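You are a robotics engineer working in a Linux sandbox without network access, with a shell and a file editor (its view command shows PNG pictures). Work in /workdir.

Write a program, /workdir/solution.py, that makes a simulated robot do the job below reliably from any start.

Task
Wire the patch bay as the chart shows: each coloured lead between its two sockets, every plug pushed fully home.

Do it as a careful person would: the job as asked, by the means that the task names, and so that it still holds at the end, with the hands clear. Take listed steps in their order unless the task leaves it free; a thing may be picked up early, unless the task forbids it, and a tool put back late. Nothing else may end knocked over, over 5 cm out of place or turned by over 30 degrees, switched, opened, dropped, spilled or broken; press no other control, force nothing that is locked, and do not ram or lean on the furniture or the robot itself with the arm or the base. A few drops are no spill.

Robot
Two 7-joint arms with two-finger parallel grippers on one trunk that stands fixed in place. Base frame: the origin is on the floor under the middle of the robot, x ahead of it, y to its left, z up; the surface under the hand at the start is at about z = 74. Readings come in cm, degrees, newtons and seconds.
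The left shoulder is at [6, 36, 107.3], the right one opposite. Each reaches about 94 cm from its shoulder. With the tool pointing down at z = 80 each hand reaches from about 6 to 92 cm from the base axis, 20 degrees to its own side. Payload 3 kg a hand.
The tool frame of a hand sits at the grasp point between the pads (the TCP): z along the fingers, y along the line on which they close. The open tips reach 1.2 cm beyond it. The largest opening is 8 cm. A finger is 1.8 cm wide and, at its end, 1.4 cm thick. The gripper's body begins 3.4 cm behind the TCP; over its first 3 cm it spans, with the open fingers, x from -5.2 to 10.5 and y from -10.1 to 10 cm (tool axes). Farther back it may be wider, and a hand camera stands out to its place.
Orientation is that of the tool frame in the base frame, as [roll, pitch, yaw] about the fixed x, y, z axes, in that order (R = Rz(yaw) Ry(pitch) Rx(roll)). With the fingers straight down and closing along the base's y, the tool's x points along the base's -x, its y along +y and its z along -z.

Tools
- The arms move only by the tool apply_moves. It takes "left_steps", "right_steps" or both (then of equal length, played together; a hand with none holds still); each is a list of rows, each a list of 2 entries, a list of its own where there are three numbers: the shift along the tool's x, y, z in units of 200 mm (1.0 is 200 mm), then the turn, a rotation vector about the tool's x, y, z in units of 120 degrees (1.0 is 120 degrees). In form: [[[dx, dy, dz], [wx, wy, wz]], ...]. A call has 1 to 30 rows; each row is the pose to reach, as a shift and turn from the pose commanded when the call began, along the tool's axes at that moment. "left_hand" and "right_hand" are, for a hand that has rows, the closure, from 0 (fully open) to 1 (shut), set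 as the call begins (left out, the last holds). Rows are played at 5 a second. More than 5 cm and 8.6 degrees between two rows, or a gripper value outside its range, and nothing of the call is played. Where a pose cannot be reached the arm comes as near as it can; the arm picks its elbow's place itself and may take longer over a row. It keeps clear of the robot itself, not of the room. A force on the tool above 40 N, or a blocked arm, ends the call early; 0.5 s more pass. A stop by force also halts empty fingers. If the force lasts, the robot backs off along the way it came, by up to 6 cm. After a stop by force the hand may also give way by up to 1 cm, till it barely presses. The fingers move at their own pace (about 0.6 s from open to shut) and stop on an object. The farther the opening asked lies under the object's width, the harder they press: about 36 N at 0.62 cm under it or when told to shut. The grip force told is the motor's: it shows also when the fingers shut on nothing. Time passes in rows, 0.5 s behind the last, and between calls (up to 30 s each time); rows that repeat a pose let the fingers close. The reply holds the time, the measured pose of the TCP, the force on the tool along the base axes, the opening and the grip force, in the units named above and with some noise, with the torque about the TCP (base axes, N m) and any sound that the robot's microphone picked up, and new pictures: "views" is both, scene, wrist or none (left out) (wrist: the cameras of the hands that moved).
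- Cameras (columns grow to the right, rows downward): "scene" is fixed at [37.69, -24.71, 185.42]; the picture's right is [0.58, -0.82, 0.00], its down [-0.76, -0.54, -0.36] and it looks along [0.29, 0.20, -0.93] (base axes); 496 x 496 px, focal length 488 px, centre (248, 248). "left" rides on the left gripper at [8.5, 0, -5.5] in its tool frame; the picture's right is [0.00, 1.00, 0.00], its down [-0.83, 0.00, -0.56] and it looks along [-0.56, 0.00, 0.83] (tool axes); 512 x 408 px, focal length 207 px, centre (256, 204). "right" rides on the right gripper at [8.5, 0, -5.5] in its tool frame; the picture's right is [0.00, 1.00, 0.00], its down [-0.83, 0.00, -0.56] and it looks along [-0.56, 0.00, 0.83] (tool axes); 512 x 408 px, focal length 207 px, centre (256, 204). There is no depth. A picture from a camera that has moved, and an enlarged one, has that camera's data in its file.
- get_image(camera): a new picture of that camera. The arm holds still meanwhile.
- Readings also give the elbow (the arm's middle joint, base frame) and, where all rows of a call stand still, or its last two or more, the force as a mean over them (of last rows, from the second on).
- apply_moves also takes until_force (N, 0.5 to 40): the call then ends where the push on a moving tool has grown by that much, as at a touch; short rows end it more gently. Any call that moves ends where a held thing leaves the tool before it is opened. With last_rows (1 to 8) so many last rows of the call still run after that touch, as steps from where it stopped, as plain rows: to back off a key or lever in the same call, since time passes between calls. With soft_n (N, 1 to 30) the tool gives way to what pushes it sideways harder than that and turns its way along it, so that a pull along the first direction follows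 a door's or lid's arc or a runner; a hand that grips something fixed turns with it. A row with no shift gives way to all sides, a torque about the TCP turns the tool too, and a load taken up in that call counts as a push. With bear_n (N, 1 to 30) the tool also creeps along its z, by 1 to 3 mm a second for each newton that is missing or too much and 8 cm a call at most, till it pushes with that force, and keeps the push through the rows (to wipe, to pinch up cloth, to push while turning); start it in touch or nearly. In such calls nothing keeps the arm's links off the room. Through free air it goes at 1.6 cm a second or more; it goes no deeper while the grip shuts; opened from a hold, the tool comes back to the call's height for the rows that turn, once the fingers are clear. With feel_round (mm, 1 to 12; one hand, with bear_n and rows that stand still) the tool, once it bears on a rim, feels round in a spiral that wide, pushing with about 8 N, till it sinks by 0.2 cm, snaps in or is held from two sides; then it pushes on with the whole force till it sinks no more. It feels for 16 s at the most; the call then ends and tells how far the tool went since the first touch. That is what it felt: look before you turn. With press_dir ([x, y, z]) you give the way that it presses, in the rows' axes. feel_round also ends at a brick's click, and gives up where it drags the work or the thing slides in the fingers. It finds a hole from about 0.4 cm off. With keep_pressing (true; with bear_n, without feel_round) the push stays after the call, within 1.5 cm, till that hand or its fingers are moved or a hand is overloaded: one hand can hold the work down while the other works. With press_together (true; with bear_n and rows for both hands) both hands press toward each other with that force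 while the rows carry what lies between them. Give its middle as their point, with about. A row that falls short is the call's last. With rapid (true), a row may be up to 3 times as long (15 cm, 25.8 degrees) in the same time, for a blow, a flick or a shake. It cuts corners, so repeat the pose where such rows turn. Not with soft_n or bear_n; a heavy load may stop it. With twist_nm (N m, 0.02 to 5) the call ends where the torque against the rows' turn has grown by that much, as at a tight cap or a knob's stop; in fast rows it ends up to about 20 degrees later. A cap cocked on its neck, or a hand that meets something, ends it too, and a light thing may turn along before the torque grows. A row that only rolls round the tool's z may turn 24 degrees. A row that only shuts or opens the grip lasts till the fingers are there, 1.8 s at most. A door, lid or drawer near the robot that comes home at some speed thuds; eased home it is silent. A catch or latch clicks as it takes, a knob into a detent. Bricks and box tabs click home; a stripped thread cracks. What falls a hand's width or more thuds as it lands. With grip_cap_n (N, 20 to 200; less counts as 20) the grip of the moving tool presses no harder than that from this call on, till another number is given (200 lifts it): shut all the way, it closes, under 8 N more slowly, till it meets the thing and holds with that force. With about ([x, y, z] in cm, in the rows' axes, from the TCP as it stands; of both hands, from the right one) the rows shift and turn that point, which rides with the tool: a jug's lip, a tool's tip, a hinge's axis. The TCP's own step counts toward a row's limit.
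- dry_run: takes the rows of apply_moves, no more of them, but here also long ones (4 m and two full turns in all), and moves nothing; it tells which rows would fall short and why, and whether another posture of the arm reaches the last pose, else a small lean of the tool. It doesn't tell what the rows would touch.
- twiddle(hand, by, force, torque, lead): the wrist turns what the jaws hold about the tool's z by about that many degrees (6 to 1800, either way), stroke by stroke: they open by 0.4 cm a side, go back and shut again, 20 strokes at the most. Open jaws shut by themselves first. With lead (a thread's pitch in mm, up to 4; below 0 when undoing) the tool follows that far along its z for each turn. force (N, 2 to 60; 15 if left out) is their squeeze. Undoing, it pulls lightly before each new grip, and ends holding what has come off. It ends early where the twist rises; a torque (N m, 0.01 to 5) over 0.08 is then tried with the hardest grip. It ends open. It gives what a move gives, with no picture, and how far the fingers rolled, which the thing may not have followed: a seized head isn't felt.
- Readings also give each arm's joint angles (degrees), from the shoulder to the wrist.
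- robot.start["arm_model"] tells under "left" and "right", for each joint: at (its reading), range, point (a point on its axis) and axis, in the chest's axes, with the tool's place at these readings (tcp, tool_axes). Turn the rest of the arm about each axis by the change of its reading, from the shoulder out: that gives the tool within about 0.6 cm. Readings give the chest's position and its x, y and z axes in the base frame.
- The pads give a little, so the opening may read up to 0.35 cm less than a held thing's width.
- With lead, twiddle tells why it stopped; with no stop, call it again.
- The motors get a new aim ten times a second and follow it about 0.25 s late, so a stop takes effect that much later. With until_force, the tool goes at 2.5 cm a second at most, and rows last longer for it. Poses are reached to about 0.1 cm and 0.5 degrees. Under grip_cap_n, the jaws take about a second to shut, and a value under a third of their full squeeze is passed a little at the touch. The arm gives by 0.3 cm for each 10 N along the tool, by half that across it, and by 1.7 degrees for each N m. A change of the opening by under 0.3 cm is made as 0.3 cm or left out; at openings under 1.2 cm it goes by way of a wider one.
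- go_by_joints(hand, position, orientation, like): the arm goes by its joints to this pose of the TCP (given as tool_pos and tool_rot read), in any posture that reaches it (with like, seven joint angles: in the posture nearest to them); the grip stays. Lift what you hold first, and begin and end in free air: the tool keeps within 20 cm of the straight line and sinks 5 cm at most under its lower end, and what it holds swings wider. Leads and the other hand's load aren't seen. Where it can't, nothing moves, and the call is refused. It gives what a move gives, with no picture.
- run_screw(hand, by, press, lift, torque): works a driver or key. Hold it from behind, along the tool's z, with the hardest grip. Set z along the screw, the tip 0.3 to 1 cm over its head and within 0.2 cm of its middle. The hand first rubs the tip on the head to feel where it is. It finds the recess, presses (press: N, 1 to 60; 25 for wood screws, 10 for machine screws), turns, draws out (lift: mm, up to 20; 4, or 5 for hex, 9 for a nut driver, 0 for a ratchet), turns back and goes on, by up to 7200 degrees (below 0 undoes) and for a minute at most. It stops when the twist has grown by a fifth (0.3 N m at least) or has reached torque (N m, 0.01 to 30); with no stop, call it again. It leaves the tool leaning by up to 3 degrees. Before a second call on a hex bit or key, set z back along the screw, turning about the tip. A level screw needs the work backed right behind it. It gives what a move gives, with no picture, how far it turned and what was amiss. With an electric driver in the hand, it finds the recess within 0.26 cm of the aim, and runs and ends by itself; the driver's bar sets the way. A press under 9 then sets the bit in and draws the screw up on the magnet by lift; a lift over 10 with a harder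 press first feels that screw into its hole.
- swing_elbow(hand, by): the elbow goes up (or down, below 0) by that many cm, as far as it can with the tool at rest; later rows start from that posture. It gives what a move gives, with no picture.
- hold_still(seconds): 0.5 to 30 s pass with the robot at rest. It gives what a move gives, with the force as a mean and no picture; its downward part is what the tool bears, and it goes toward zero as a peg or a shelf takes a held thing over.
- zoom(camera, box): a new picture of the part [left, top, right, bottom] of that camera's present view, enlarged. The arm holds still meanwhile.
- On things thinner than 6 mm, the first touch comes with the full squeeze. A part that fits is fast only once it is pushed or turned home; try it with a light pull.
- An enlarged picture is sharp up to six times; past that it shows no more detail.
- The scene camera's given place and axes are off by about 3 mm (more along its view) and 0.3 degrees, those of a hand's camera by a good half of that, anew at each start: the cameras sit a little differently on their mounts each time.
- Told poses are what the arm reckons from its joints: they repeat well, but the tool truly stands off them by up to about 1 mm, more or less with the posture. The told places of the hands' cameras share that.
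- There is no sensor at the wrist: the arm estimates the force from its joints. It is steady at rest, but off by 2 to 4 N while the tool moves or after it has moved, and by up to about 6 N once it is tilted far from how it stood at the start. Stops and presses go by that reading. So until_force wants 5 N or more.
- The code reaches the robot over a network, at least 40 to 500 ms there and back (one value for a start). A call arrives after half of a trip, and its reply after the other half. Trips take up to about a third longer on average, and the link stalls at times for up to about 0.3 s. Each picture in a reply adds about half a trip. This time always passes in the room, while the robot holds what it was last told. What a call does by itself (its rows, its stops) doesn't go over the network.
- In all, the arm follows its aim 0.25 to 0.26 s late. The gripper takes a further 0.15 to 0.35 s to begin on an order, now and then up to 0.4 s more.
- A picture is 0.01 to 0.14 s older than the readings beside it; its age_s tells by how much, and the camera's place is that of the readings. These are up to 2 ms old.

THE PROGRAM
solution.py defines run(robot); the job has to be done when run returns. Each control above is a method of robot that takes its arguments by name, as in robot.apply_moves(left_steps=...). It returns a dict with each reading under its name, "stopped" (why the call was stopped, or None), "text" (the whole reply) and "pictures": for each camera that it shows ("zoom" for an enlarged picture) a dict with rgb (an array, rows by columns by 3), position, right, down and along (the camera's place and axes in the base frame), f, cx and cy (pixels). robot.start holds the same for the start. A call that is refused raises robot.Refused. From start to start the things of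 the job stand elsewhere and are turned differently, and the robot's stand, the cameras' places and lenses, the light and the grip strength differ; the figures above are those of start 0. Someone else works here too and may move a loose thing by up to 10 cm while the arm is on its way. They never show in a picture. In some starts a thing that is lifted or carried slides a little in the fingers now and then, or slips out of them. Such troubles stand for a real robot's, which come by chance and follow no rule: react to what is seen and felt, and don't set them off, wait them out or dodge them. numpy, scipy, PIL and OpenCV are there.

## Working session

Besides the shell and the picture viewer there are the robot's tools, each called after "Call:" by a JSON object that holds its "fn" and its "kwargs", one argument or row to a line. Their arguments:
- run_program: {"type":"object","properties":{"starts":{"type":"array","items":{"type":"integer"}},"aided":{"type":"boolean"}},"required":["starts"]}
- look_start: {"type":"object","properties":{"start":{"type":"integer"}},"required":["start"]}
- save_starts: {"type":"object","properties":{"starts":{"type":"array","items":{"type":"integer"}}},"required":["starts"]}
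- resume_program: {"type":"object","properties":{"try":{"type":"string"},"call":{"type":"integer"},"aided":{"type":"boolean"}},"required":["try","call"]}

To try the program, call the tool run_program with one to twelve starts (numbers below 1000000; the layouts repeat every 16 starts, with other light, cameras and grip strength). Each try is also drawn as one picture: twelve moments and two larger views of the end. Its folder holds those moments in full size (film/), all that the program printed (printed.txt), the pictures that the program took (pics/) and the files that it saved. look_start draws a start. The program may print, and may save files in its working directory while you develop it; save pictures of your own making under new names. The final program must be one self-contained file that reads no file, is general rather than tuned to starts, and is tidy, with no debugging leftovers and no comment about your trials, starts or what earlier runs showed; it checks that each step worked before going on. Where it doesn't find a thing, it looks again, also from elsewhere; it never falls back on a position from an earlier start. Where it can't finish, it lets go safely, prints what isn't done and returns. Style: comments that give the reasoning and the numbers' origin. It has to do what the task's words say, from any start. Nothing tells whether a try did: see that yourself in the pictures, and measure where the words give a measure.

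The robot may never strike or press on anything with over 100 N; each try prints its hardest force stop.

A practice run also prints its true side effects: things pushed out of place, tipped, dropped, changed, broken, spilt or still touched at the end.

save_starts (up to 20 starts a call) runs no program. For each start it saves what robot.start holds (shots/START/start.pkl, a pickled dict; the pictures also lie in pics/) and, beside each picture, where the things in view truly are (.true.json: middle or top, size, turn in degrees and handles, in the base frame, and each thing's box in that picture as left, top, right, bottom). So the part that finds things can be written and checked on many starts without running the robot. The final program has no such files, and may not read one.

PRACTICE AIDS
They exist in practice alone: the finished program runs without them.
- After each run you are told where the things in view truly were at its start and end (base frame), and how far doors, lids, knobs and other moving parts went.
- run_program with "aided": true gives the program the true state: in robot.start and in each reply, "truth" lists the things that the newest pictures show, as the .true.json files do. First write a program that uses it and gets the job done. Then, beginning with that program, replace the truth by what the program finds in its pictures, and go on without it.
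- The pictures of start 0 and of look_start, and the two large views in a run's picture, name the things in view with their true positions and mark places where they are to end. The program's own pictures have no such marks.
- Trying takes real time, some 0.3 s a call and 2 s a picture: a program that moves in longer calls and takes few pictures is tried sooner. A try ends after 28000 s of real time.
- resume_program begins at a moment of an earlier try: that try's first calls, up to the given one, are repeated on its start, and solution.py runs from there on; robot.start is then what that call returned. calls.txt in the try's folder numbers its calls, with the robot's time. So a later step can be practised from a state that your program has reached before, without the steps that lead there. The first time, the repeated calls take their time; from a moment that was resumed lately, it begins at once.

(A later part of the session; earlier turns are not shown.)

```bash
cd /workdir && cat src/70_job.py
```

```text
# ------------------------------------------------------------------ the job

CRUISE = 98.0       # TCP height at which the fingers clear the cords that stand on the bay
ARCH = 94.0         # TCP height at which the camera's top is above the highest arch a cord can make
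HANG = 120.0        # TCP height at which a lead (33 cm of cord and a plug) hangs free
REACH = 77.0        # from the shoulder with the tool down; 80 is the very limit
NEAR_X = 38.0       # leads are put down no nearer than this: the table ends at about 30
TETHER = 24.0       # how far from its seated plug a lead's other end may be laid: 33 cm less the sag
PALM = -3.6         # tool z of the hand's underside, found by touch
PUSH = 27.0         # a socket's spring gives at 16 to 20 N
CLEAR = 0.45        # rating of a plug in plain view; clutter stays under it

PICK_OPENING = 2.1  # leaves 0.4 cm each side of a barrel, and the fingers fit between two plugs
PASS_OPENING = 5.0  # wide enough to look between the fingers
PARKED = [-12, -22, 12, 150, 6, 51, -49]    # joint angles from which a whole cycle stays off their ends

# Costs by which picks are compared; an easy one costs about 7.
TIGHT = 4.0         # a hold that intrudes by 0.5 cm, which uses up the margin
DETOUR = 20.0       # the lead can only be laid somewhere better, to be picked again
HOPELESS = 100.0

# Ways to hold a plug: the place along it, and what the jaws then read.
Hold = collections.namedtuple("Hold", "name along width")
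BY_PIN = Hold("pin", 3.0, 0.55)         # the 1.8 cm finger is 0.55 cm clear of the barrel
BY_BARREL = Hold("barrel", 0.0, 1.3)    # bears a pull; the smooth pin slips at 10 N
BY_CORD = Hold("cord", -3.9, 0.35)      # just behind the boot, where it still runs straight
END_ON = Hold("barrel", -1.1, 1.3)      # for plugging in; leaves the cord room under the palm


def hand_points(opening):
    """Points (tool axes) on the parts of the hand that come lowest, and in the gap that the pads sweep."""
    profile = [(out, 1.2) for out in (-opening / 2, -opening / 4, 0, 0.35, 0.7, 1.05, 1.4)]
    profile += [(1.5, 0.0), (2.6, -1.5), (2.6, PALM)]
    fingers = [[x, sign * (opening / 2 + out), z]
               for x in (-0.9, -0.3, 0.3, 0.9) for sign in (-1, 1) for out, z in profile]
    body = grid([-3.2, -1.6, 0, 1.6, 3.2], np.linspace(-10, 10, 17), [PALM])
    middle = grid([-5.2, 6.5, 8.5, 10.5], [-2, 0, 2], [PALM])       # the rear box and the camera
    return np.vstack([fingers, body, middle])


class Blocked(Trouble):
    """No plug of the lead can be picked where it lies."""


class Job:
    def __init__(self, robot):
        self.arms = Arms(robot)
        self.scene = View(robot.start["pictures"]["scene"])
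        self.bay = None
        self.marks = ring_marks()
        self.chart = None
        self.loose = {}         # colour: its plugs, as last seen lying about
        self.expected = {}      # colour: where to look for it first
        self.caught = set()     # colours whose cords run under the bay
        self.lifted = set()     # colours whose leads have hung free
        self.shunned = []       # places of picks that failed
        self.holds = {}         # hand: how it last took a plug
        self.seated = {}        # socket: colour
        self.proud = {}         # socket: how far its plug was last seen to stand out

    # ---- getting about

    def parking(self, hand):
        return hand_pose([46, 36 * SIDE[hand], CRUISE + 3], -45 * SIDE[hand])

    def way(self, hand, pose):
        """Up to cruising height, over, and down to the pose."""
        start = self.arms.pose(hand)
        if np.linalg.norm((pose - start)[:2]) < 1.0:
            return [pose]
        return [at_height(end, max(end[2], CRUISE - 2)) for end in (start, pose)] + [pose]

    def travel(self, hand, pose, opening=None):
        """Send a hand to a pose; the other makes room if it is within one and a half hands' widths."""
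        paths = {hand: self.way(hand, pose)}
        other = OTHER[hand]
        if SIDE[other] * (self.arms.pose(other)[1] - pose[1]) < 28:
            away = self.parking(other)
            away[1] = SIDE[other] * max(36, SIDE[other] * pose[1] + 30)
            paths[other] = self.way(other, away)[:2]
        self.arms.move(paths, openings=None if opening is None else {hand: opening})

    def park(self):
        """Both arms go to their own side, into a known posture: the elbows drift with every cycle."""
        arms = self.arms
        for hand in sorted(HANDS, key=lambda hand: SIDE[hand] * arms.pose(hand)[1]):
            if np.abs(arms.joints(hand) - PARKED).max() > 10:
                try:
                    arms.go_by_joints(hand, self.parking(hand), PARKED)
                except Trouble:
                    arms.move({hand: self.way(hand, self.parking(hand))})
                    arms.go_by_joints(hand, self.parking(hand), PARKED)

    def rise(self, hand):
        """Bring a hand up from among the cords on the bay.

        The camera may be under an arch of cord, and would lift the bay by it.  So the hand
        draws back, camera last, and feels its way up; if it is held, it tries other ways out.
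        7 N is above the noise of the force and below the 9 N that begin to pull a plug.
        """
        arms = self.arms
        start = arms.pose(hand)
        start = hand_pose([*start[:2], max(start[2], self.bay.origin[2] + 6.1)], start[3])
        # After a push the arm's aim lies below the hand, so the first lift can fall short.
        for _ in range(2):
            if arms.pose(hand)[2] > start[2] - 0.5 or arms.move({hand: [start]}, 0.8, until_force=7):
                break
        for draw, swing in ((5, 0), (5, 35), (0, 45), (5, -35), (0, -45), (8, 0), (-4, 0), (0, 0)):
            low = start + np.r_[draw * heading(start[3]), swing, 0, 0]
            if arms.move({hand: [low]}, 0.8, until_force=6):
                # A cord round a finger would drag the bay, but slides off upward.
                say('HOOKED level', draw, swing, arms.pose(hand), arms.force(hand))  #DBG
                low = (start + arms.pose(hand)) / 2
                arms.move({hand: [low]}, 2.0)
            if not arms.move({hand: [at_height(low, ARCH)]}, 0.8, until_force=7):
                arms.move({hand: [at_height(low, CRUISE + 3)]})
                self.track_bay(arms.look(hand, self.bay.origin, 15))
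                return
            say('HOOKED', draw, swing, arms.pose(hand), arms.force(hand))  #DBG
            SNAP2(self, hand)  #DBG
            arms.move({hand: [low]}, 2.0)
        raise Trouble(f"the {hand} hand is caught in a cord")

    # ---- the first look round

    def spot_bay(self):
        """Find the bay afresh, first in the pictures at hand, then from other places."""
        middle = Bay([66, 0, TABLE + BAY_HEIGHT, 0, 0, 0])      # where both arms can work
        if self.bay is None:
            fits = [search_bay(view, middle, self.marks) for view in self.arms.first_view.values()]
            bay, count = max(fits, key=lambda fit: fit[1])
            if count >= 13:
                self.bay = bay
                return
        for hand, x, y in (("left", 56, 4), ("right", 62, -10), ("left", 62, 14), ("right", 50, -4)):
            self.travel(hand, hand_pose([x, y, CRUISE + 3]), 8)
            bay, count = search_bay(self.arms.look(hand), Bay([x + 8, y, *middle.pose[2:]]), self.marks)
            if count >= 13:
                self.bay = bay
                return
        raise Trouble("the bay was not found")

    def track_bay(self, view):
        """Bring the bay's pose up to date: it is loose, and tugged cords shift it."""
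        bay, count = refine_bay(view, self.bay, self.marks)
        if count < 10:
            found, more = search_bay(view, self.bay, self.marks)
            if more > count + 1:
                bay, count = found, more
        say('bay', bay.pose, count)  #DBG
        if count >= 6:
            self.bay = bay
        return count >= 6

    def calibrate_cameras(self):
        """Both hands look at the rings, turned left, turned right and tipped toward the chart."""
        self.spot_bay()
        self.arms.camera_error = {hand: np.zeros(6) for hand in HANDS}
        views = []
        for back, yaw, pitch in ((4, -45, 0), (4, 45, 0), (17, 0, -35)):
            self.arms.move({hand: [hand_pose(self.bay.origin + [-back, 13.5 * SIDE[hand], 18], yaw, pitch)]
                            for hand in HANDS}, openings=dict.fromkeys(HANDS, 8))
            views += [(hand, self.arms.look(hand)) for hand in HANDS]
        errors, self.bay, misfit = calibrate(views, self.bay)
        say('calib', errors, self.bay.pose, misfit)  #DBG
        if misfit > 0.2:
            raise Trouble("the cameras don't agree on the bay's place")
        self.arms.camera_error = errors

    def find_chart(self):
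        chart = read_chart(self.scene, self.bay)
        for hand, back, aside, height in (("left", 17, 13, 18), ("right", 17, 13, 18),
                                          ("left", 20, 0, 24), ("right", 12, 3, 26)):
            if not chart:
                self.travel(hand, hand_pose(self.bay.origin + [-back, aside * SIDE[hand], height], 0, -40), 8)
                chart = read_chart(self.arms.look(hand, chart_place(self.bay), 20), self.bay)
        if not chart:
            raise Trouble("the chart could not be read")
        return chart

    def survey(self):
        """Find the bay, the chart and the leads."""
        self.calibrate_cameras()
        chart = self.find_chart()
        side_view = {hand: hand_pose([53, 30 * SIDE[hand] - 2, CRUISE + 2]) for hand in HANDS}
        # From here the whole panel shows in front of the fingers.
        self.arms.move({"left": [hand_pose(self.bay.origin + [-2, 0, 15], self.bay.yaw)],
                        "right": [shifted(side_view["right"], [0, min(self.bay.origin[1], 0), 0])]})
        view = self.arms.look("left", self.bay.origin, 13)
        if not self.track_bay(view):
            raise Trouble("the bay was lost")
        self.marks = ring_marks() + print_marks(view, self.bay)
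        self.arms.move({hand: [side_view[hand]] for hand in HANDS})
        self.chart, self.loose = chart, {colour: [] for colour in chart}
        for hand in HANDS:
            middle = np.array([58, side_view[hand][1], TABLE])
            self.note_plugs(self.arms.look(hand, middle, 24), middle)
        for colour, plugs in self.loose.items():
            if plugs:
                self.expected[colour] = max(plugs, key=lambda plug: plug.rating).centre
        say('chart', self.chart, len(self.marks))  #DBG
        for colour, plugs in self.loose.items(): say(colour, [(p.pose[[0, 1, 3]].round(1).tolist(), round(float(p.rating), 2)) for p in plugs])  #DBG

    def order(self):
        """The leads in the order in which they are least in each other's way."""
        def cost(plug, sockets, others):
            return self.best_grip("left", plug, BY_PIN, sockets, others)[0]

        def harm(first, second):
            firsts, seconds = self.loose[first], self.loose[second]
            if not firsts or not seconds:
                return 0.0
            # The first's seated plugs may keep the hand from the second's; the second's from the first's.
            seated = min(cost(plug, self.chart[first], []) - cost(plug, [], []) for plug in seconds)
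            crowded = min(cost(plug, [], seconds) for plug in firsts)
            # The second's cord may lie across the first's plugs.
            cords = np.vstack([plug.cord() for plug in seconds])
            across = np.mean([distance(plug.points(), cords) < 2.0 for plug in firsts])
            # If it runs under the bay, the hand has to rise at that edge, best before cords stand there.
            edge = cords[np.abs(self.bay.gap(cords) - 0.5) < 1.5]
            sockets = np.array([self.bay.socket(socket) for socket in self.chart[first]])
            rising = 0.5 + 3.0 * (1 - ramp(distance(edge, sockets), 7, 15)) if len(edge) else 0.0
            # Otherwise clear the table from the bay outward.
            farther = self.bay.gap(self.expected[first]) > self.bay.gap(self.expected[second])
            return 3.0 * (seated > 1) + 3.0 * (crowded > TIGHT) + 2.0 * across + rising + 0.1 * farther

        table = {pair: harm(*pair) for pair in itertools.permutations(self.chart, 2)}
        return list(min(itertools.permutations(self.chart),
                        key=lambda order: sum(table[pair] for pair in itertools.combinations(order, 2))))

    # ---- finding a plug and choosing how to take it

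    def note_plugs(self, view, middle, wanted=None):
        """Bring the list of loose plugs up to date in the part of the table that a view shows."""
        for colour, known in self.loose.items():
            found = []
            if self.open_sockets(colour):
                # A dropped plug may also lie on a cord, lean on something or lie on the panel.
                for height in (BARREL_R, 2.5, BAY_HEIGHT + BARREL_R):
                    found += [plug for plug in find_plugs(view, colour, middle, TABLE + height)
                              if plug.rating > CLEAR and self.could_lie_there(plug, view)]
                    if found or colour != wanted:
                        break
            self.loose[colour] = found + [plug for plug in known if not view.shows(plug.points()).all()
                                          and all(plug.apart(other) > 2 for other in found)]

    def could_lie_there(self, plug, view):
        """A plug found at a guessed height must have something under it, and not be a seated one."""
        barrels = [self.bay.socket(socket) + (SEATED_TOP - BARREL_HALF) * UP for socket in self.seated]
        if any(np.linalg.norm(view.at_height(view.pixel(barrel), plug.centre[2]) - plug.centre) < 1.5
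               for barrel in barrels):
            return False
        return (self.bay.gap(plug.centre) < -0.3) == (plug.centre[2] > self.bay.origin[2])

    def look_for(self, hand, colour, point):
        """Look at the table round a point, from the side away from the bay; gives the view."""
        aside = np.sign(point[1] - self.bay.origin[1]) if self.bay.gap(point) < 12 else SIDE[hand]
        if self.arms.stretch(hand, point + [0, 10 * aside, 0]) > REACH:
            aside = SIDE[hand]
        self.travel(hand, hand_pose([point[0] - 1, point[1] + 10 * aside, CRUISE - 2]), PICK_OPENING)
        view = self.arms.look(hand, point + [2, 0, 0], 16)
        bay, count = refine_bay(view, self.bay, self.marks)
        if count >= 10:
            self.bay = bay
        self.note_plugs(view, point, colour)
        say('found', hand, [(p.pose.round(1).tolist(), round(float(p.rating), 2)) for p in self.loose[colour]])  #DBG
        return view

    def grip_pose(self, hand, plug, hold, depth, pitch=0, roll=0):
        """The pose that has the plug's axis depth cm beyond the TCP, and the camera on the pin's side."""
        point = plug.centre + hold.along * plug.axis
< truncated lines 273-586 >
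...CH

    def slant(self, hand, socket):
        """The pitch that keeps the wrist 1.5 cm within reach.  Past 10 degrees the camera would sit on a plug."""
        excess = self.arms.stretch(hand, self.bay.socket(socket)) - (ARM + WRIST_ASIDE - 1.5)
        return -np.clip(np.degrees(excess / WRIST_BEHIND), 0, 10)

    def insert(self, hand, colour, socket, spiral):
        """Push the plug into the socket and let go; gives whether it found the socket."""
        arms = self.arms
        centre, axis = self.measure_hold(hand, colour)
        pitch = np.degrees(np.arctan2(axis[2], axis[0])) - 90
        if not -17 < pitch < 15 or centre[2] < 0.3:
            raise Trouble(f"the {colour} plug has shifted in the fingers")
        tip = centre + PIN_TIP * axis

        def aim(height):
            pose = hand_pose(self.bay.socket(socket) + height * UP, self.bay.yaw, pitch)
            return shifted(pose, -tool_axes(pose) @ tip)

        def depth():
            pose = arms.pose(hand)
            return self.bay.socket(socket)[2] - (pose[:3] + tool_axes(pose) @ tip)[2]

        self.travel(hand, aim(7.0))
        if not self.track_bay(arms.look(hand)):
            arms.move({hand: [aim(13.0)]})
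            if not self.track_bay(arms.look(hand)):
                raise Trouble("the bay can't be made out")
        arms.move({hand: [aim(max(-depth(), 5.0)), aim(0.7)]}, 1.6)
        arms.arrive(hand, aim(0.7))
        self.check_hold(hand, colour)
        before = arms.pose(hand)  #DBG
        reply = arms.play({hand: [arms.pose(hand)] * 3}, bear_n=PUSH, feel_round=spiral, press_dir=axis.tolist())
        snapped = "snap" in reply["text"]
        say('feel', (arms.pose(hand) - before), 'depth', round(depth(), 2), snapped, str(reply['stopped'])[:60], arms.width(hand))  #DBG
        self.check_hold(hand, colour)
        if not snapped and depth() > 0.5:
            snapped = self.push(hand)
            say('soft', (arms.pose(hand) - before), 'depth', round(depth(), 2), snapped, arms.width(hand))  #DBG
            self.check_hold(hand, colour)
        # The pin is 3 cm long.  Half of that in is in, and the inspection sees to the rest.
        if not snapped and depth() < 1.8:
            arms.move({hand: [shifted(arms.pose(hand), 3 * UP)]}, 2.0)
            self.rise(hand)
            return False
        self.seated[socket] = colour
        self.let_go(hand)
        if not snapped:
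            self.press_home(hand, socket)
        return True

    def push(self, hand):
        """Push on a plug that binds, with a yielding hand that lets the socket steer; gives whether it snapped."""
        pose = self.arms.pose(hand)
        down = -UP @ tool_axes(pose)
        return "snap" in self.arms.play({hand: [pose] * 15}, bear_n=30, soft_n=2, press_dir=down.tolist())["text"]

    def let_go(self, hand):
        # 2.5 cm frees the barrel and keeps the fingers off the plugs next to it.
        self.arms.grip(hand, 2.5)
        self.rise(hand)

    def take_seated(self, hand, socket):
        """Close the fingers on the barrel of a plug that stands in its socket; gives whether it is there."""
        arms = self.arms
        slant = self.slant(hand, socket)
        self.travel(hand, hand_pose(self.bay.socket(socket) + 15 * UP, self.bay.yaw, slant), 2.5)
        self.track_bay(arms.look(hand))
        height = SEATED_TOP - BARREL_HALF - END_ON.along + self.proud.get(socket, 0.0)
        pose = hand_pose(self.bay.socket(socket) + height * UP, self.bay.yaw, slant)
        arms.move({hand: [shifted(pose, 10 * UP), shifted(pose, 4 * UP)]}, 1.6)
        arms.move({hand: [pose]}, 0.5, until_force=15)
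        self.take(hand, END_ON)
        say('RECOVER seated grip', socket, arms.pose(hand) - pose, arms.width(hand))  #DBG
        if arms.width(hand) < END_ON.width - 0.25:
            del self.seated[socket]
        return socket in self.seated

    def press_home(self, hand, socket):
        """Take a plug that stands in its socket afresh, now in line with it, and push."""
        if self.take_seated(hand, socket):
            before = self.arms.pose(hand)  #DBG
            self.push(hand)
            say('RECOVER pressed', 'snap' in self.arms.now['text'], self.arms.pose(hand) - before)  #DBG
        self.proud.pop(socket, None)
        self.let_go(hand)

    def seat(self, hand, colour, socket, upright):
        """Plug in what the hand shows to the other one from the upright pose."""
        if self.insert(hand, colour, socket, 5):
            return
        # It may have turned in the fingers on the way, so it is measured once more.
        self.show(hand, upright)
        if not self.insert(hand, colour, socket, 9):
            raise Trouble(f"the {colour} plug didn't find its socket")

    def show(self, hand, upright):
        other = OTHER[hand]
        watch = self.watch_pose(other, upright[:3] - 3.2 * UP)
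        self.arms.move({hand: [upright], other: [shifted(watch, [0, 8 * SIDE[other], 3]), watch]},
                       3.5, openings={other: PASS_OPENING})

    # ---- one plug from the table to its socket

    def open_sockets(self, colour):
        """The front socket comes first: from there the cord hangs clear of the back row."""
        return [socket for socket in sorted(self.chart[colour]) if socket not in self.seated]

    def wire(self, colour):
        """Bring one plug of the lead to its socket, or else to a place from where that can be done."""
        arms, socket = self.arms, self.open_sockets(colour)[0]
        giver, plug, hold, view = self.choose_pick(colour)
        plug = self.pick(giver, colour, plug, hold, view)
        taker, anchor, mouth = OTHER[giver], self.anchor(colour), self.bay.socket(socket)
        direct = hold is BY_PIN and colour not in self.caught and self.can_plug(taker, socket)
        if anchor is None:
            if colour in self.caught:
                self.draw_out(giver, colour, plug, view)
            else:
                self.hang(giver, colour, plug)
            self.lifted.add(colour)
        self.loose[colour] = []
        if not direct:
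            self.put_down(giver, colour)
            return
        if anchor is None:
            spot = self.free_spot(colour, mouth[:2] - [23, 0])
            stage = hand_pose([spot[0] + 3, (spot[1] + mouth[1]) / 2, CRUISE - 1])
        else:
            # The cord ties this plug to the seated one, so the hands meet close to that.
            stage = hand_pose([min(anchor[0], mouth[0]) - 11, (anchor[1] + mouth[1]) / 2, CRUISE - 1])
        watch = self.watch_pose(taker, stage[:3] + [2.2, 0, -1.6])
        if anchor is None:
            say('spot', spot)  #DBG
            self.bring(giver, spot, stage, [shifted(watch, [0, 14 * SIDE[taker], 0]), watch])
            self.expected[colour] = spot + [4, 0, 0]
        else:
            arms.move({giver: [shifted(arms.pose(giver), 8 * UP), stage], taker: [arms.pose(taker), watch]},
                      openings={taker: PASS_OPENING})
        self.seat(taker, colour, socket, self.hand_over(giver, colour, self.slant(taker, socket)))

    def replug(self, colour):
        """A lead's loose end can't be got at: pull its seated plug, which drags that end out,
        and lay it in front of the bay on the way back to the socket."""
        arms = self.arms
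        socket = next(socket for socket in self.chart[colour] if socket in self.seated)
        hand = self.nearer_hand(socket)
        if not self.take_seated(hand, socket):
            self.let_go(hand)
            return
        del self.seated[socket]
        arms.move({hand: [shifted(arms.pose(hand), 4.5 * UP)]}, 0.5)
        self.rise(hand)
        arms.move({hand: [at_height(arms.pose(hand), HANG)]}, 2.5)
        spot = self.free_spot(colour, self.bay.socket(socket)[:2] - [22, 0])
        # The cord leaves this hold on the camera's side, and hangs some 4 cm out.
        upright = hand_pose([spot[0] + 4, spot[1], CRUISE + 2])
        arms.move({hand: [at_height(upright, HANG)]}, 3.5)
        self.show(hand, upright)
        self.loose[colour], self.expected[colour] = [], spot
        self.seat(hand, colour, socket, upright)

    def make_safe(self, colour=None):
        """After a failed step: bring both hands up and apart, and lay down what is held."""
        arms = self.arms
        holding = [hand for hand in HANDS if arms.now[hand + "_grasp_force"] > 5 and arms.width(hand) > 0.15]
        keeper = holding[0] if holding and colour else None
        for hand in sorted(HANDS, key=lambda hand: hand == keeper):
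            try:
                if hand in holding and hand != keeper:
                    arms.grip(hand, arms.width(hand) + 1.2)
                pose = arms.pose(hand)
                if pose[4] < -25:
                    # Leaning toward the other hand: the empty one backs out the way it came.
                    back = pose if hand == keeper else shifted(pose, -5 * tool_axes(pose)[:, 2])
                    aside = 0 if hand == keeper else 16 * SIDE[hand]
                    arms.move({hand: [back, hand_pose(back[:3] + [0, aside, 0])]})
                elif pose[2] < ARCH and self.seated and self.bay.gap(pose[:3]) < 0:
                    self.rise(hand)
                elif pose[2] < CRUISE:
                    arms.move({hand: [at_height(pose, CRUISE)]}, 2.5)
                if hand == keeper:
                    self.put_down(hand, colour)
            except Trouble as trouble:  #DBG
                say('UNSAFE', trouble)  #DBG
                arms.grip(hand, PASS_OPENING)  #DBG
            except Trouble:
                arms.grip(hand, PASS_OPENING)

    # ---- the whole job

    def attempt(self, step, colour=None):
        """Do a step from the parked posture; gives the trouble, if any, with the hands made safe."""
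        try:
            self.park()
            step()
        except Trouble as trouble:
            say('TROUBLE', trouble)  #DBG
            self.make_safe(colour)
            return trouble
        return None

    def wire_all(self, queue):
        """Work through the leads.  Each has twelve turns: an easy one needs two, a vain search costs four."""
        self.shunned = []
        turns, fruitless = collections.Counter(), 0
        while queue := [colour for colour in queue if self.open_sockets(colour) and turns[colour] < 12]:
            colour = queue[0]
            say('=====', colour, self.open_sockets(colour)[0])  #DBG
            socket = self.open_sockets(colour)[0]
            trouble = self.attempt(lambda: self.wire(colour), colour)
            turns[colour] += 4 if isinstance(trouble, Blocked) else 1
            fruitless = 0 if socket in self.seated else fruitless + 1
            if isinstance(trouble, Blocked) or fruitless >= 4:
                fruitless = 0
                if self.anchor(colour) is None:
                    queue = queue[1:] + [colour]        # it waits until the others are out of its way
                else:
                    self.attempt(lambda: self.replug(colour), colour)

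    def inspect(self):
        """Look along the panel from several places, and note how far each plug stands out."""
        tops = {socket: [] for socket in self.seated}
        for turn_number, places in enumerate(((24, 8), (8, 24), (16, 16), (30, 0), (0, 30))):
            if turn_number >= 2 and all(tops.values()):
                break
            eyes = {hand: self.bay.world([-23 + 0.2 * aside, aside * SIDE[hand]]) + 16 * UP
                    for hand, aside in zip(HANDS, places)}
            self.arms.move({hand: [hand_pose(eye, bearing(self.bay.origin - eye), -35)]
                            for hand, eye in eyes.items()}, openings=dict.fromkeys(HANDS, 8))
            for hand in HANDS:
                view = self.arms.look(hand, self.bay.origin + 2 * UP, 13)
                if self.track_bay(view):
                    for socket, found in tops.items():
                        top = barrel_top(view, self.bay, self.seated[socket], socket)
                        found += [] if top is None else [top]
        say('CHECK', {s: np.round(np.array(t) - SEATED_TOP, 2).tolist() for s, t in tops.items()})  #DBG
        # A cord across the edge only ever makes it seem higher, so the lower of two middle values counts.
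        tops = {socket: statistics.median_low(found) for socket, found in tops.items() if found}
        # The plugs are each other's gauge, which takes out what error the pictures share.
        level = np.clip(np.median([SEATED_TOP, *tops.values()]), SEATED_TOP - 0.07, SEATED_TOP + 0.07)
        self.proud = {socket: top - level for socket, top in tops.items()}

    def finish(self, queue):
        """Wire all leads, then press on every plug that stands out or can't be seen, and look again."""
        presses = collections.Counter()
        for _ in range(4):
            self.wire_all(queue)
            if self.attempt(self.inspect):
                continue
            # 0.07 cm is over three times the scatter of the measurement.
            doubtful = [socket for socket in self.seated
                        if (self.proud[socket] > 0.07 and presses[socket] < 2 if socket in self.proud
                            else not presses[socket])]
            if not doubtful and not any(map(self.open_sockets, queue)):
                return
            for socket in doubtful:
                presses[socket] += 1
                self.attempt(lambda: self.press_home(self.nearer_hand(socket), socket))

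    def undone(self):
        if self.chart is None:
            return ["the bay or the chart could not be made out, so nothing is wired"]
        faults = []
        for colour, sockets in self.chart.items():
            for socket in sockets:
                name = f"{'front' if socket[0] == FRONT else 'back'} socket {socket[1]}"
                if socket not in self.seated:
                    faults.append(f"the {colour} lead is not plugged into {name}")
                elif self.proud.get(socket, 0.0) > 0.1:
                    faults.append(f"the {colour} plug in {name} seems not to be fully home")
        return faults

    def run(self):
        for _ in range(4):
            try:
                self.survey()
                break
            except Trouble as trouble:
                say('TROUBLE', trouble)  #DBG
                print(f"Looking again: {trouble}.")
        else:
            return
        queue = self.order()
        say('order', queue)  #DBG
        self.finish(queue)
        HOOK(self, None)  #DBG


def run(robot):
    job = Job(robot)
    try:
        job.run()
    except Exception as error:      # whatever it was, the hands must end empty and clear
        print(f"Stopped early: {error!r}")
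        import traceback; say('TROUBLE', traceback.format_exc())  #DBG
        with contextlib.suppress(Trouble):
            job.make_safe()
    with contextlib.suppress(Trouble):
        job.park()
    for fault in job.undone():
        print(f"Not done: {fault}.")
```

```bash
cd /workdir && sed -n 268,592p src/70_job.py
```

```text
        return view

    def grip_pose(self, hand, plug, hold, depth, pitch=0, roll=0):
        """The pose that has the plug's axis depth cm beyond the TCP, and the camera on the pin's side."""
        point = plug.centre + hold.along * plug.axis
        # The hand follows a slanting plug only as far as it must to keep the barrel out of the pads.
        pitch += np.clip(plug.pose[4] - np.clip(plug.pose[4], -15, 8), -20, 20)
        pose = hand_pose(point, self.arms.yaw_for(hand, point, plug.axis)[0], pitch, roll)
        return shifted(pose, -depth * tool_axes(pose)[:, 2])

    def intrusion(self, points, sockets, plugs):
        """How deep points are in the table, the bay, plugs in these sockets or these loose ones."""
        over_panel = self.bay.local(points)[:, 2]
        depths = [TABLE - points[:, 2], np.minimum(CHEEK + 0.1 - over_panel, 0.2 - self.bay.gap(points))]
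        for socket in sockets:
            apart = np.linalg.norm((points - self.bay.socket(socket))[:, :2], axis=1)
            depths.append(np.minimum(BARREL_HALF - BOOT_END + 0.4 - over_panel, 1.4 - apart))
        depths += [0.4 - plug.clearance(points) for plug in plugs]
        return max(np.max(depths), 0.0)

    def best_grip(self, hand, plug, hold, sockets, others):
        """Cost, pose and opening of the best grip: a higher, leaning or narrower one may clear what is near."""
        others = [other for other in others if 1.0 < plug.apart(other) < 14]
        options = []
        for pitch, roll, play in itertools.product((0, -8), (0, -4, 4, -8, 8, -13, 13), (1.55, 0.75)):
            opening = hold.width + play
            points = hand_points(opening) @ tool_axes(self.grip_pose(hand, plug, hold, 0, pitch, roll)).T
            # The pads' ends are 1.2 cm beyond the TCP, so 0.95 is the last depth that holds.
            for depth in (0.62, 0.73, 0.84, 0.95):
                pose = self.grip_pose(hand, plug, hold, depth, pitch, roll)
                awkward = 2 * (depth - 0.62) + 0.04 * (abs(roll) - pitch) + 0.5 * (play < 1)
                options.append((8 * self.intrusion(pose[:3] + points, sockets, others) + awkward, pose, opening))
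            if options[0][0] == 0:
                break
        return min(options, key=lambda option: option[0])

    def plan_grip(self, hand, plug, hold):
        return self.best_grip(hand, plug, hold, self.seated, sum(self.loose.values(), []))

    def giver_cost(self, hand, point, colour):
        """What speaks against this hand picking at that point and the other one plugging in."""
        socket = self.open_sockets(colour)[0]
        picking = self.arms.stretch(hand, point)
        plugging = self.arms.stretch(OTHER[hand], self.bay.socket(socket))
        return (HOPELESS * (picking > REACH) + DETOUR * (not self.can_plug(OTHER[hand], socket))
                + 0.1 * max(picking, plugging))

    def pick_cost(self, hand, colour, plug, hold, view):
        point = plug.centre + hold.along * plug.axis
        # Any lead's colour where the fingers come down means a cord in their way.
        sweep = grid(np.linspace(-0.9, 0.9, 5), np.linspace(-2.4, 2.4, 17))
        sweep = point + sweep[np.abs(sweep[:, 1]) > hold.width / 2 + 0.3] @ [plug.axis, np.cross(UP, plug.axis)]
        cords = max((view.sample(view.paint(c), sweep[None]) > 0.8).mean() for c in HUES)
        failed = sum(np.linalg.norm(place - point) < 1.2 for place in self.shunned)
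        grip = self.plan_grip(hand, plug, hold)[0]
        hopeless = grip > TIGHT or failed >= 2 or self.arms.yaw_for(hand, point, plug.axis)[1] < 5
        cost = grip + min(40 * cords, 3) + 10 * failed + 100 * max(0.55 - plug.rating, 0) + HOPELESS * hopeless
        if hold is BY_PIN and colour not in self.caught:
            return cost + self.giver_cost(hand, point, colour)
        stretch = self.arms.stretch(hand, point)
        return cost + DETOUR + {BY_BARREL: 1, BY_CORD: 3, BY_PIN: 9}[hold] + HOPELESS * (stretch > REACH) + 0.1 * stretch

    def choose_pick(self, colour):
        """Look for the lead where it is expected, then all over; gives hand, plug, hold and a view."""
        x, y, _ = self.bay.origin
        places = [np.array([px, y + dy, TABLE]) for px, dy in
                  ((45, 0), (62, 28), (62, -30), (43, 24), (43, -24), (x, 4), (x, -4), (72, 38), (72, -42))]
        anchor = self.anchor(colour)
        if anchor is not None:
            places = [place for place in places if np.linalg.norm(place - anchor) < 42]
        if colour in self.expected:
            places.sort(key=lambda place: np.linalg.norm(place - self.expected[colour]))
            places.insert(0, self.expected[colour])
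        best = HOPELESS, None
        for place in places:
            looker = min(HANDS, key=lambda hand: self.giver_cost(hand, place, colour))
            view = self.look_for(looker, colour, place)
            plugs = [plug for plug in self.loose[colour] if view.shows(plug.points()).all()]
            entries = [cord_entry(view, colour, plug, self.bay) for plug in plugs]
            if colour not in self.lifted and any(entry is not None for entry in entries):
                self.caught.add(colour)
            for hand, plug, hold in itertools.product(HANDS, plugs, (BY_PIN, BY_BARREL, BY_CORD)):
                cost = self.pick_cost(hand, colour, plug, hold, view) + (hand != looker)
                if cost < 60: say('cost', round(cost, 1), hand, hold.name, plug.centre)  #DBG
                if cost < best[0]:
                    best = cost, (hand, plug, hold, view)
            ends = sum(plug.rating > 0.55 for plug in self.loose[colour]) + (anchor is not None)
            if ends >= 2 or best[0] < (HOPELESS if colour in self.caught else DETOUR):
                break
        if best[1] is None:
            raise Blocked(f"no {colour} plug was found that the fingers can get at")
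        return best[1]

    def pick(self, hand, colour, plug, hold, wide):
        """Close the fingers on the plug; gives its pose as found from close by."""
        arms = self.arms
        self.expected[colour] = plug.centre
        self.shunned.append(plug.centre + hold.along * plug.axis)
        self.loose[colour] = [other for other in self.loose[colour] if plug.apart(other) > 1.0]
        above = self.grip_pose(hand, plug, BY_PIN, 11.0)
        self.travel(hand, shifted(above, -1.2 * plug.axis), PICK_OPENING)
        plug = fix_plug(wide, arms.look(hand, plug.centre + 0.9 * plug.axis, 5.5), colour, plug)
        say('fixed', plug.pose, plug.rating)  #DBG
        if plug.rating < CLEAR - 0.1:
            raise Trouble(f"the {colour} plug is not where it was")
        # Within the measuring error of lying flat, the table's height is the better figure.
        if (plug.centre + BY_PIN.along * plug.axis)[2] < TABLE + BARREL_R + 0.2 and plug.pose[4] > -15:
            plug = Plug(np.r_[plug.pose[:2], TABLE + BARREL_R, plug.pose[3], 0], plug.rating)
        cost, pose, opening = self.plan_grip(hand, plug, hold)
        if cost > TIGHT + 2:
            raise Trouble(f"the fingers have no room at the {colour} plug")
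        pose[3] = above[3] + wrap(pose[3] - above[3])
        # Lower than 5 cm up the hand could meet the bay, had that been moved; so it feels its way.
        over = shifted(pose, 5.2 * UP)
        arms.move({hand: [shifted(pose, 7.0 * UP), over]}, 2.0, openings={hand: opening})
        arms.arrive(hand, over)
        touched = arms.move({hand: [shifted(pose, z * UP) for z in (1.2, 0.9, 0.6, 0.3, 0)]}, 0.5, until_force=10)
        say('grip', hold.name, pose, round(cost, 2), round(opening, 1), 'touched', touched, arms.pose(hand)[2])  #DBG
        if touched and arms.pose(hand)[2] > pose[2] + 0.35:
            raise Trouble(f"something is in the way of the {colour} plug")
        self.take(hand, hold)
        say('width', arms.width(hand))  #DBG
        if not -0.15 < arms.width(hand) - hold.width < 0.25:
            arms.grip(hand, opening)
            raise Trouble(f"the fingers missed the {colour} plug's {hold.name}")
        self.shunned.pop()
        return plug

    def take(self, hand, hold):
        self.holds[hand] = hold
        self.arms.grip(hand, 0)

    def check_hold(self, hand, colour):
        if self.arms.width(hand) < self.holds[hand].width - 0.25:
            raise Trouble(f"the {colour} plug has slipped out of the fingers")

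    # ---- carrying and laying down

    def anchor(self, colour):
        """Where the lead is plugged in already, if it is."""
        return next((self.bay.socket(socket) for socket, c in self.seated.items() if c == colour), None)

    def free_spot(self, colour, wish):
        """A place near the wished one, in front of the bay, that is clear of other leads."""
        clutter = [part for c, plugs in self.loose.items() if c != colour
                   for plug in plugs for part in (plug.points(), plug.cord())]
        clutter = np.vstack([*clutter, self.bay.origin])
        anchor = self.anchor(colour)

        def cost(spot):
            lying = spot + np.arange(0, 9, 2)[:, None] * [1, 0, 0]
            taut = 0 if anchor is None else max(np.linalg.norm((spot - anchor)[:2]) - TETHER, 0)
            return (np.linalg.norm((spot[:2] - wish)) + 3 * max(8 - distance(lying, clutter), 0)
                    + 3 * max(13 - self.bay.gap(spot), 0) + 20 * taut)

        return min(grid(np.arange(NEAR_X, 60, 2), wish[1] + np.arange(-20, 21, 2), [TABLE]), key=cost)

    def hang(self, hand, colour, plug):
        """Lift the lead until it hangs free; near the bay with a feel for a cord that is caught."""
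        arms = self.arms
        start = arms.pose(hand)
        top = hand_pose([*start[:2], HANG], start[3])
        if self.bay.gap(plug.cord()).min() < 5:
            # A tug of about 8 N would drag the bay.
            if arms.move({hand: [shifted(start, 2 * UP), at_height(top, TABLE + 28)]}, 1.5, until_force=6):
                self.caught.add(colour)
                self.put_back(hand, start)
                raise Trouble(f"the {colour} cord is caught")
        arms.move({hand: [shifted(arms.pose(hand), 2.0 * UP), top]}, 3.5)
        self.check_hold(hand, colour)

    def draw_out(self, hand, colour, plug, view):
        """Lift a lead whose cord runs under the bay.

        A level pull would drag the bay along.  A pull straight up at its edge (up to 13 N) eases
        that edge and lets the cord slide out.  The edge hangs on the cord meanwhile and follows
        the hand, so the hand steers it back wherever it drifts.
        """
        arms, home = self.arms, self.bay
        entry = cord_entry(view, colour, plug, home)
        say('RECOVER entry', entry)  #DBG
        if entry is None:
            entry = min(plug.cord()[::-1], key=lambda point: max(home.gap(point), 0.5))
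        start = arms.pose(hand)
        slack = (entry - start[:3]) * [1, 1, 0]
        # The pull tips the plug, which leaves the cord about 1.5 cm behind the fingers.
        outside = entry + 1.5 * home.outward(entry)
        pose = hand_pose([*outside[:2], TABLE + max(0.8 * np.linalg.norm(slack), 8)], start[3])
        arms.move({hand: [shifted(start, 0.2 * slack + 4.5 * UP), pose]}, 2.0)
        edge = home.local(entry)[:2]
        while pose[2] < HANG:
            pose[2] = min(pose[2] + 3.5, HANG)
            arms.move({hand: [pose]}, 1.2)
            self.check_hold(hand, colour)
            pull = -arms.force(hand)[2]
            if pull > 4:
                self.track_bay(arms.look(hand))
                drift = self.bay.world(edge) - home.world(edge)
                say('RECOVER draw', pose, arms.force(hand), drift)  #DBG
                if drift[2] > 3.5 or pull > 25:
                    self.put_back(hand, start)
                    raise Trouble(f"the {colour} cord is stuck under the bay")
                pose[:2] -= np.clip(drift[:2], -3, 3)
        self.track_bay(arms.look(hand, self.bay.origin, 18))
        say('RECOVER drawn', self.bay.pose - home.pose, arms.force(hand))  #DBG
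        self.caught.discard(colour)

    def bring(self, hand, spot, stage, other_path):
        """Carry the hanging lead round the bay's corner and lower it, so that its far plug
        lands at spot and falls over pointing away from the bay."""
        start, other = self.arms.pose(hand), OTHER[hand]
        # The stiff cord comes down about 8 cm behind the fingers.
        over = hand_pose([spot[0] - 8, spot[1], HANG])
        corner = hand_pose([min(start[0], over[0] + 6), start[1], HANG])
        self.arms.move({hand: [corner, over, stage], other: [self.arms.pose(other), *other_path]},
                       3.5, openings={other: PASS_OPENING})

    def put_down(self, hand, colour):
        """Lay the held plug in front of the bay, pointing away from it, where either hand can take it."""
        anchor = self.anchor(colour)
        if anchor is None:
            # A slack cord curls and draws the far plug up to 15 cm aside.  So that one is set
            # down by the bay's corner, well away from the table's edge, and trails behind.
            side = 1 if self.bay.local(self.arms.pose(hand)[:3])[1] > 0 else -1
            corner = self.bay.world((BAY_HALF + [1, 9]) * [-1, side])
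            self.travel(hand, hand_pose([*corner[:2], HANG]))
            spot = self.free_spot(colour, self.bay.world([-22, -3 * side])[:2])
        else:
            spot = self.free_spot(colour, anchor[:2] - [TETHER, 0])
        if self.holds[hand] is END_ON:
            # It hangs pin down: slanted, it can only fall over one way.
            low = hand_pose(spot + [5.0, 0, 4.6], 0, 40)
        else:
            low = hand_pose(spot + 2.5 * UP)
        self.travel(hand, shifted(low, 6 * UP))
        self.release(hand, low)
        self.loose[colour], self.expected[colour] = [], spot

    def put_back(self, hand, pose):
        self.arms.move({hand: [shifted(pose, 8 * UP)]})
        self.release(hand, shifted(pose, 2 * UP))

    def release(self, hand, low):
        self.arms.move({hand: [low]}, 0.5, until_force=8)
        self.arms.grip(hand, PASS_OPENING)
        self.arms.move({hand: [shifted(low, 6 * UP), hand_pose([*low[:2], CRUISE + 3], low[3])]})

    # ---- the handover

    def watch_pose(self, hand, target):
        """From here the hand's camera looks level at a target in the other hand, clear of its body."""
        return hand_pose(target + [0, 14 * SIDE[hand], -1], -90 * SIDE[hand], -45)

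    def measure_hold(self, hand, colour):
        """Pose of the plug in this hand (tool axes), as the other hand's camera sees it."""
        self.check_hold(hand, colour)
        pose, by_pin = self.arms.pose(hand), self.holds[hand] is BY_PIN
        middle = pose[:3] + tool_axes(pose) @ ([-2.0, 0, 2.6] if by_pin else [0, 0, 3.2])
        centre, axis, rating = held_plug(self.arms.look(OTHER[hand], middle, 4.5), colour,
                                         pose[:3], tool_axes(pose), by_pin)
        if rating < 0.22:
            raise Trouble(f"the {colour} plug can't be seen in the {hand} hand")
        return centre, axis

    def hand_over(self, giver, colour, slant):
        """Pass the plug to the other hand, which stands watching; gives the pose in which that one shows it.

        The taker will have to be pitched by slant for the plug to hang upright.
        """
        arms, taker = self.arms, OTHER[giver]
        centre, axis = self.measure_hold(giver, colour)
        sag = np.degrees(np.arctan2(axis[2], axis[0]))
        if not (-70 < sag < 15 and -4.8 < centre @ axis < -2.2):
            raise Trouble(f"the {colour} plug has shifted in the fingers")
        # The hands lean toward each other by the same angle, with their cameras underneath.
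        stage, watch = arms.pose(giver), arms.pose(taker)
        lean = -45 + (sag + slant) / 2
        give = hand_pose(stage[:3] + [0, 2 * SIDE[giver], 0], -90 * SIDE[giver], lean)

        def reach(short, above):
            pose = hand_pose(give[:3] + tool_axes(give) @ (centre + (END_ON.along - short) * axis),
                             -90 * SIDE[taker], lean)
            return shifted(pose, -above * tool_axes(pose)[:, 0])

        # The taker comes from above, over the cord, once the giver's body has swung out of the way.
        arms.move({giver: [0.3 * stage + 0.7 * give, give],
                   taker: [at_height(watch, reach(8, 4)[2] + 1), reach(8, 4)]}, openings={taker: PICK_OPENING})
        arms.arrive(giver, give)
        give = arms.pose(giver)
        grasp = reach(0, -0.2)
        for opening in (PICK_OPENING, 1.8, 3.5):
            # The last stretch is sideways, so that the fingers' edges comb the cord off the barrel.
            arms.move({taker: [reach(3, 2.2), reach(0, 2.0), grasp]}, 1.4, openings={taker: opening})
            arms.arrive(taker, grasp)
            self.take(taker, END_ON)
            say('took', arms.width(taker), arms.now[taker + '_force'], arms.now[giver + '_force'])  #DBG
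            SNAP(self, taker)  #DBG
            # With the cord pinched beside it, the barrel would squirt out under the push.
            if abs(arms.width(taker) - END_ON.width) < 0.13:
                break
            arms.grip(taker, 3.5)
            arms.move({taker: [reach(0, 2.0), reach(3, 2.2)]}, 1.4)
        else:
            arms.move({taker: [reach(8, 4)]})
            raise Trouble(f"the {taker} hand missed the {colour} plug's barrel")
        arms.grip(giver, PASS_OPENING)
        upright = hand_pose(give[:3] + [0, 5 * SIDE[taker], 3])
        watch = self.watch_pose(giver, upright[:3] - 3.2 * UP)
        arms.move({giver: [shifted(give, -5 * tool_axes(give)[:, 2]), watch],
                   taker: [grasp, 0.7 * grasp + 0.3 * upright, upright]})
        return upright

    # ---- plugging in

    def nearer_hand(self, socket):
        return min(HANDS, key=lambda hand: self.arms.stretch(hand, self.bay.socket(socket)))

    def can_plug(self, hand, socket):
        return hand == self.nearer_hand(socket) or self.arms.stretch(hand, self.bay.socket(socket)) <= REACH

    def slant(self, hand, socket):
        """The pitch that keeps the wrist 1.5 cm within reach.  Past 10 degrees the camera would sit on a plug."""
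        excess = self.arms.stretch(hand, self.bay.socket(socket)) - (ARM + WRIST_ASIDE - 1.5)
        return -np.clip(np.degrees(excess / WRIST_BEHIND), 0, 10)
```

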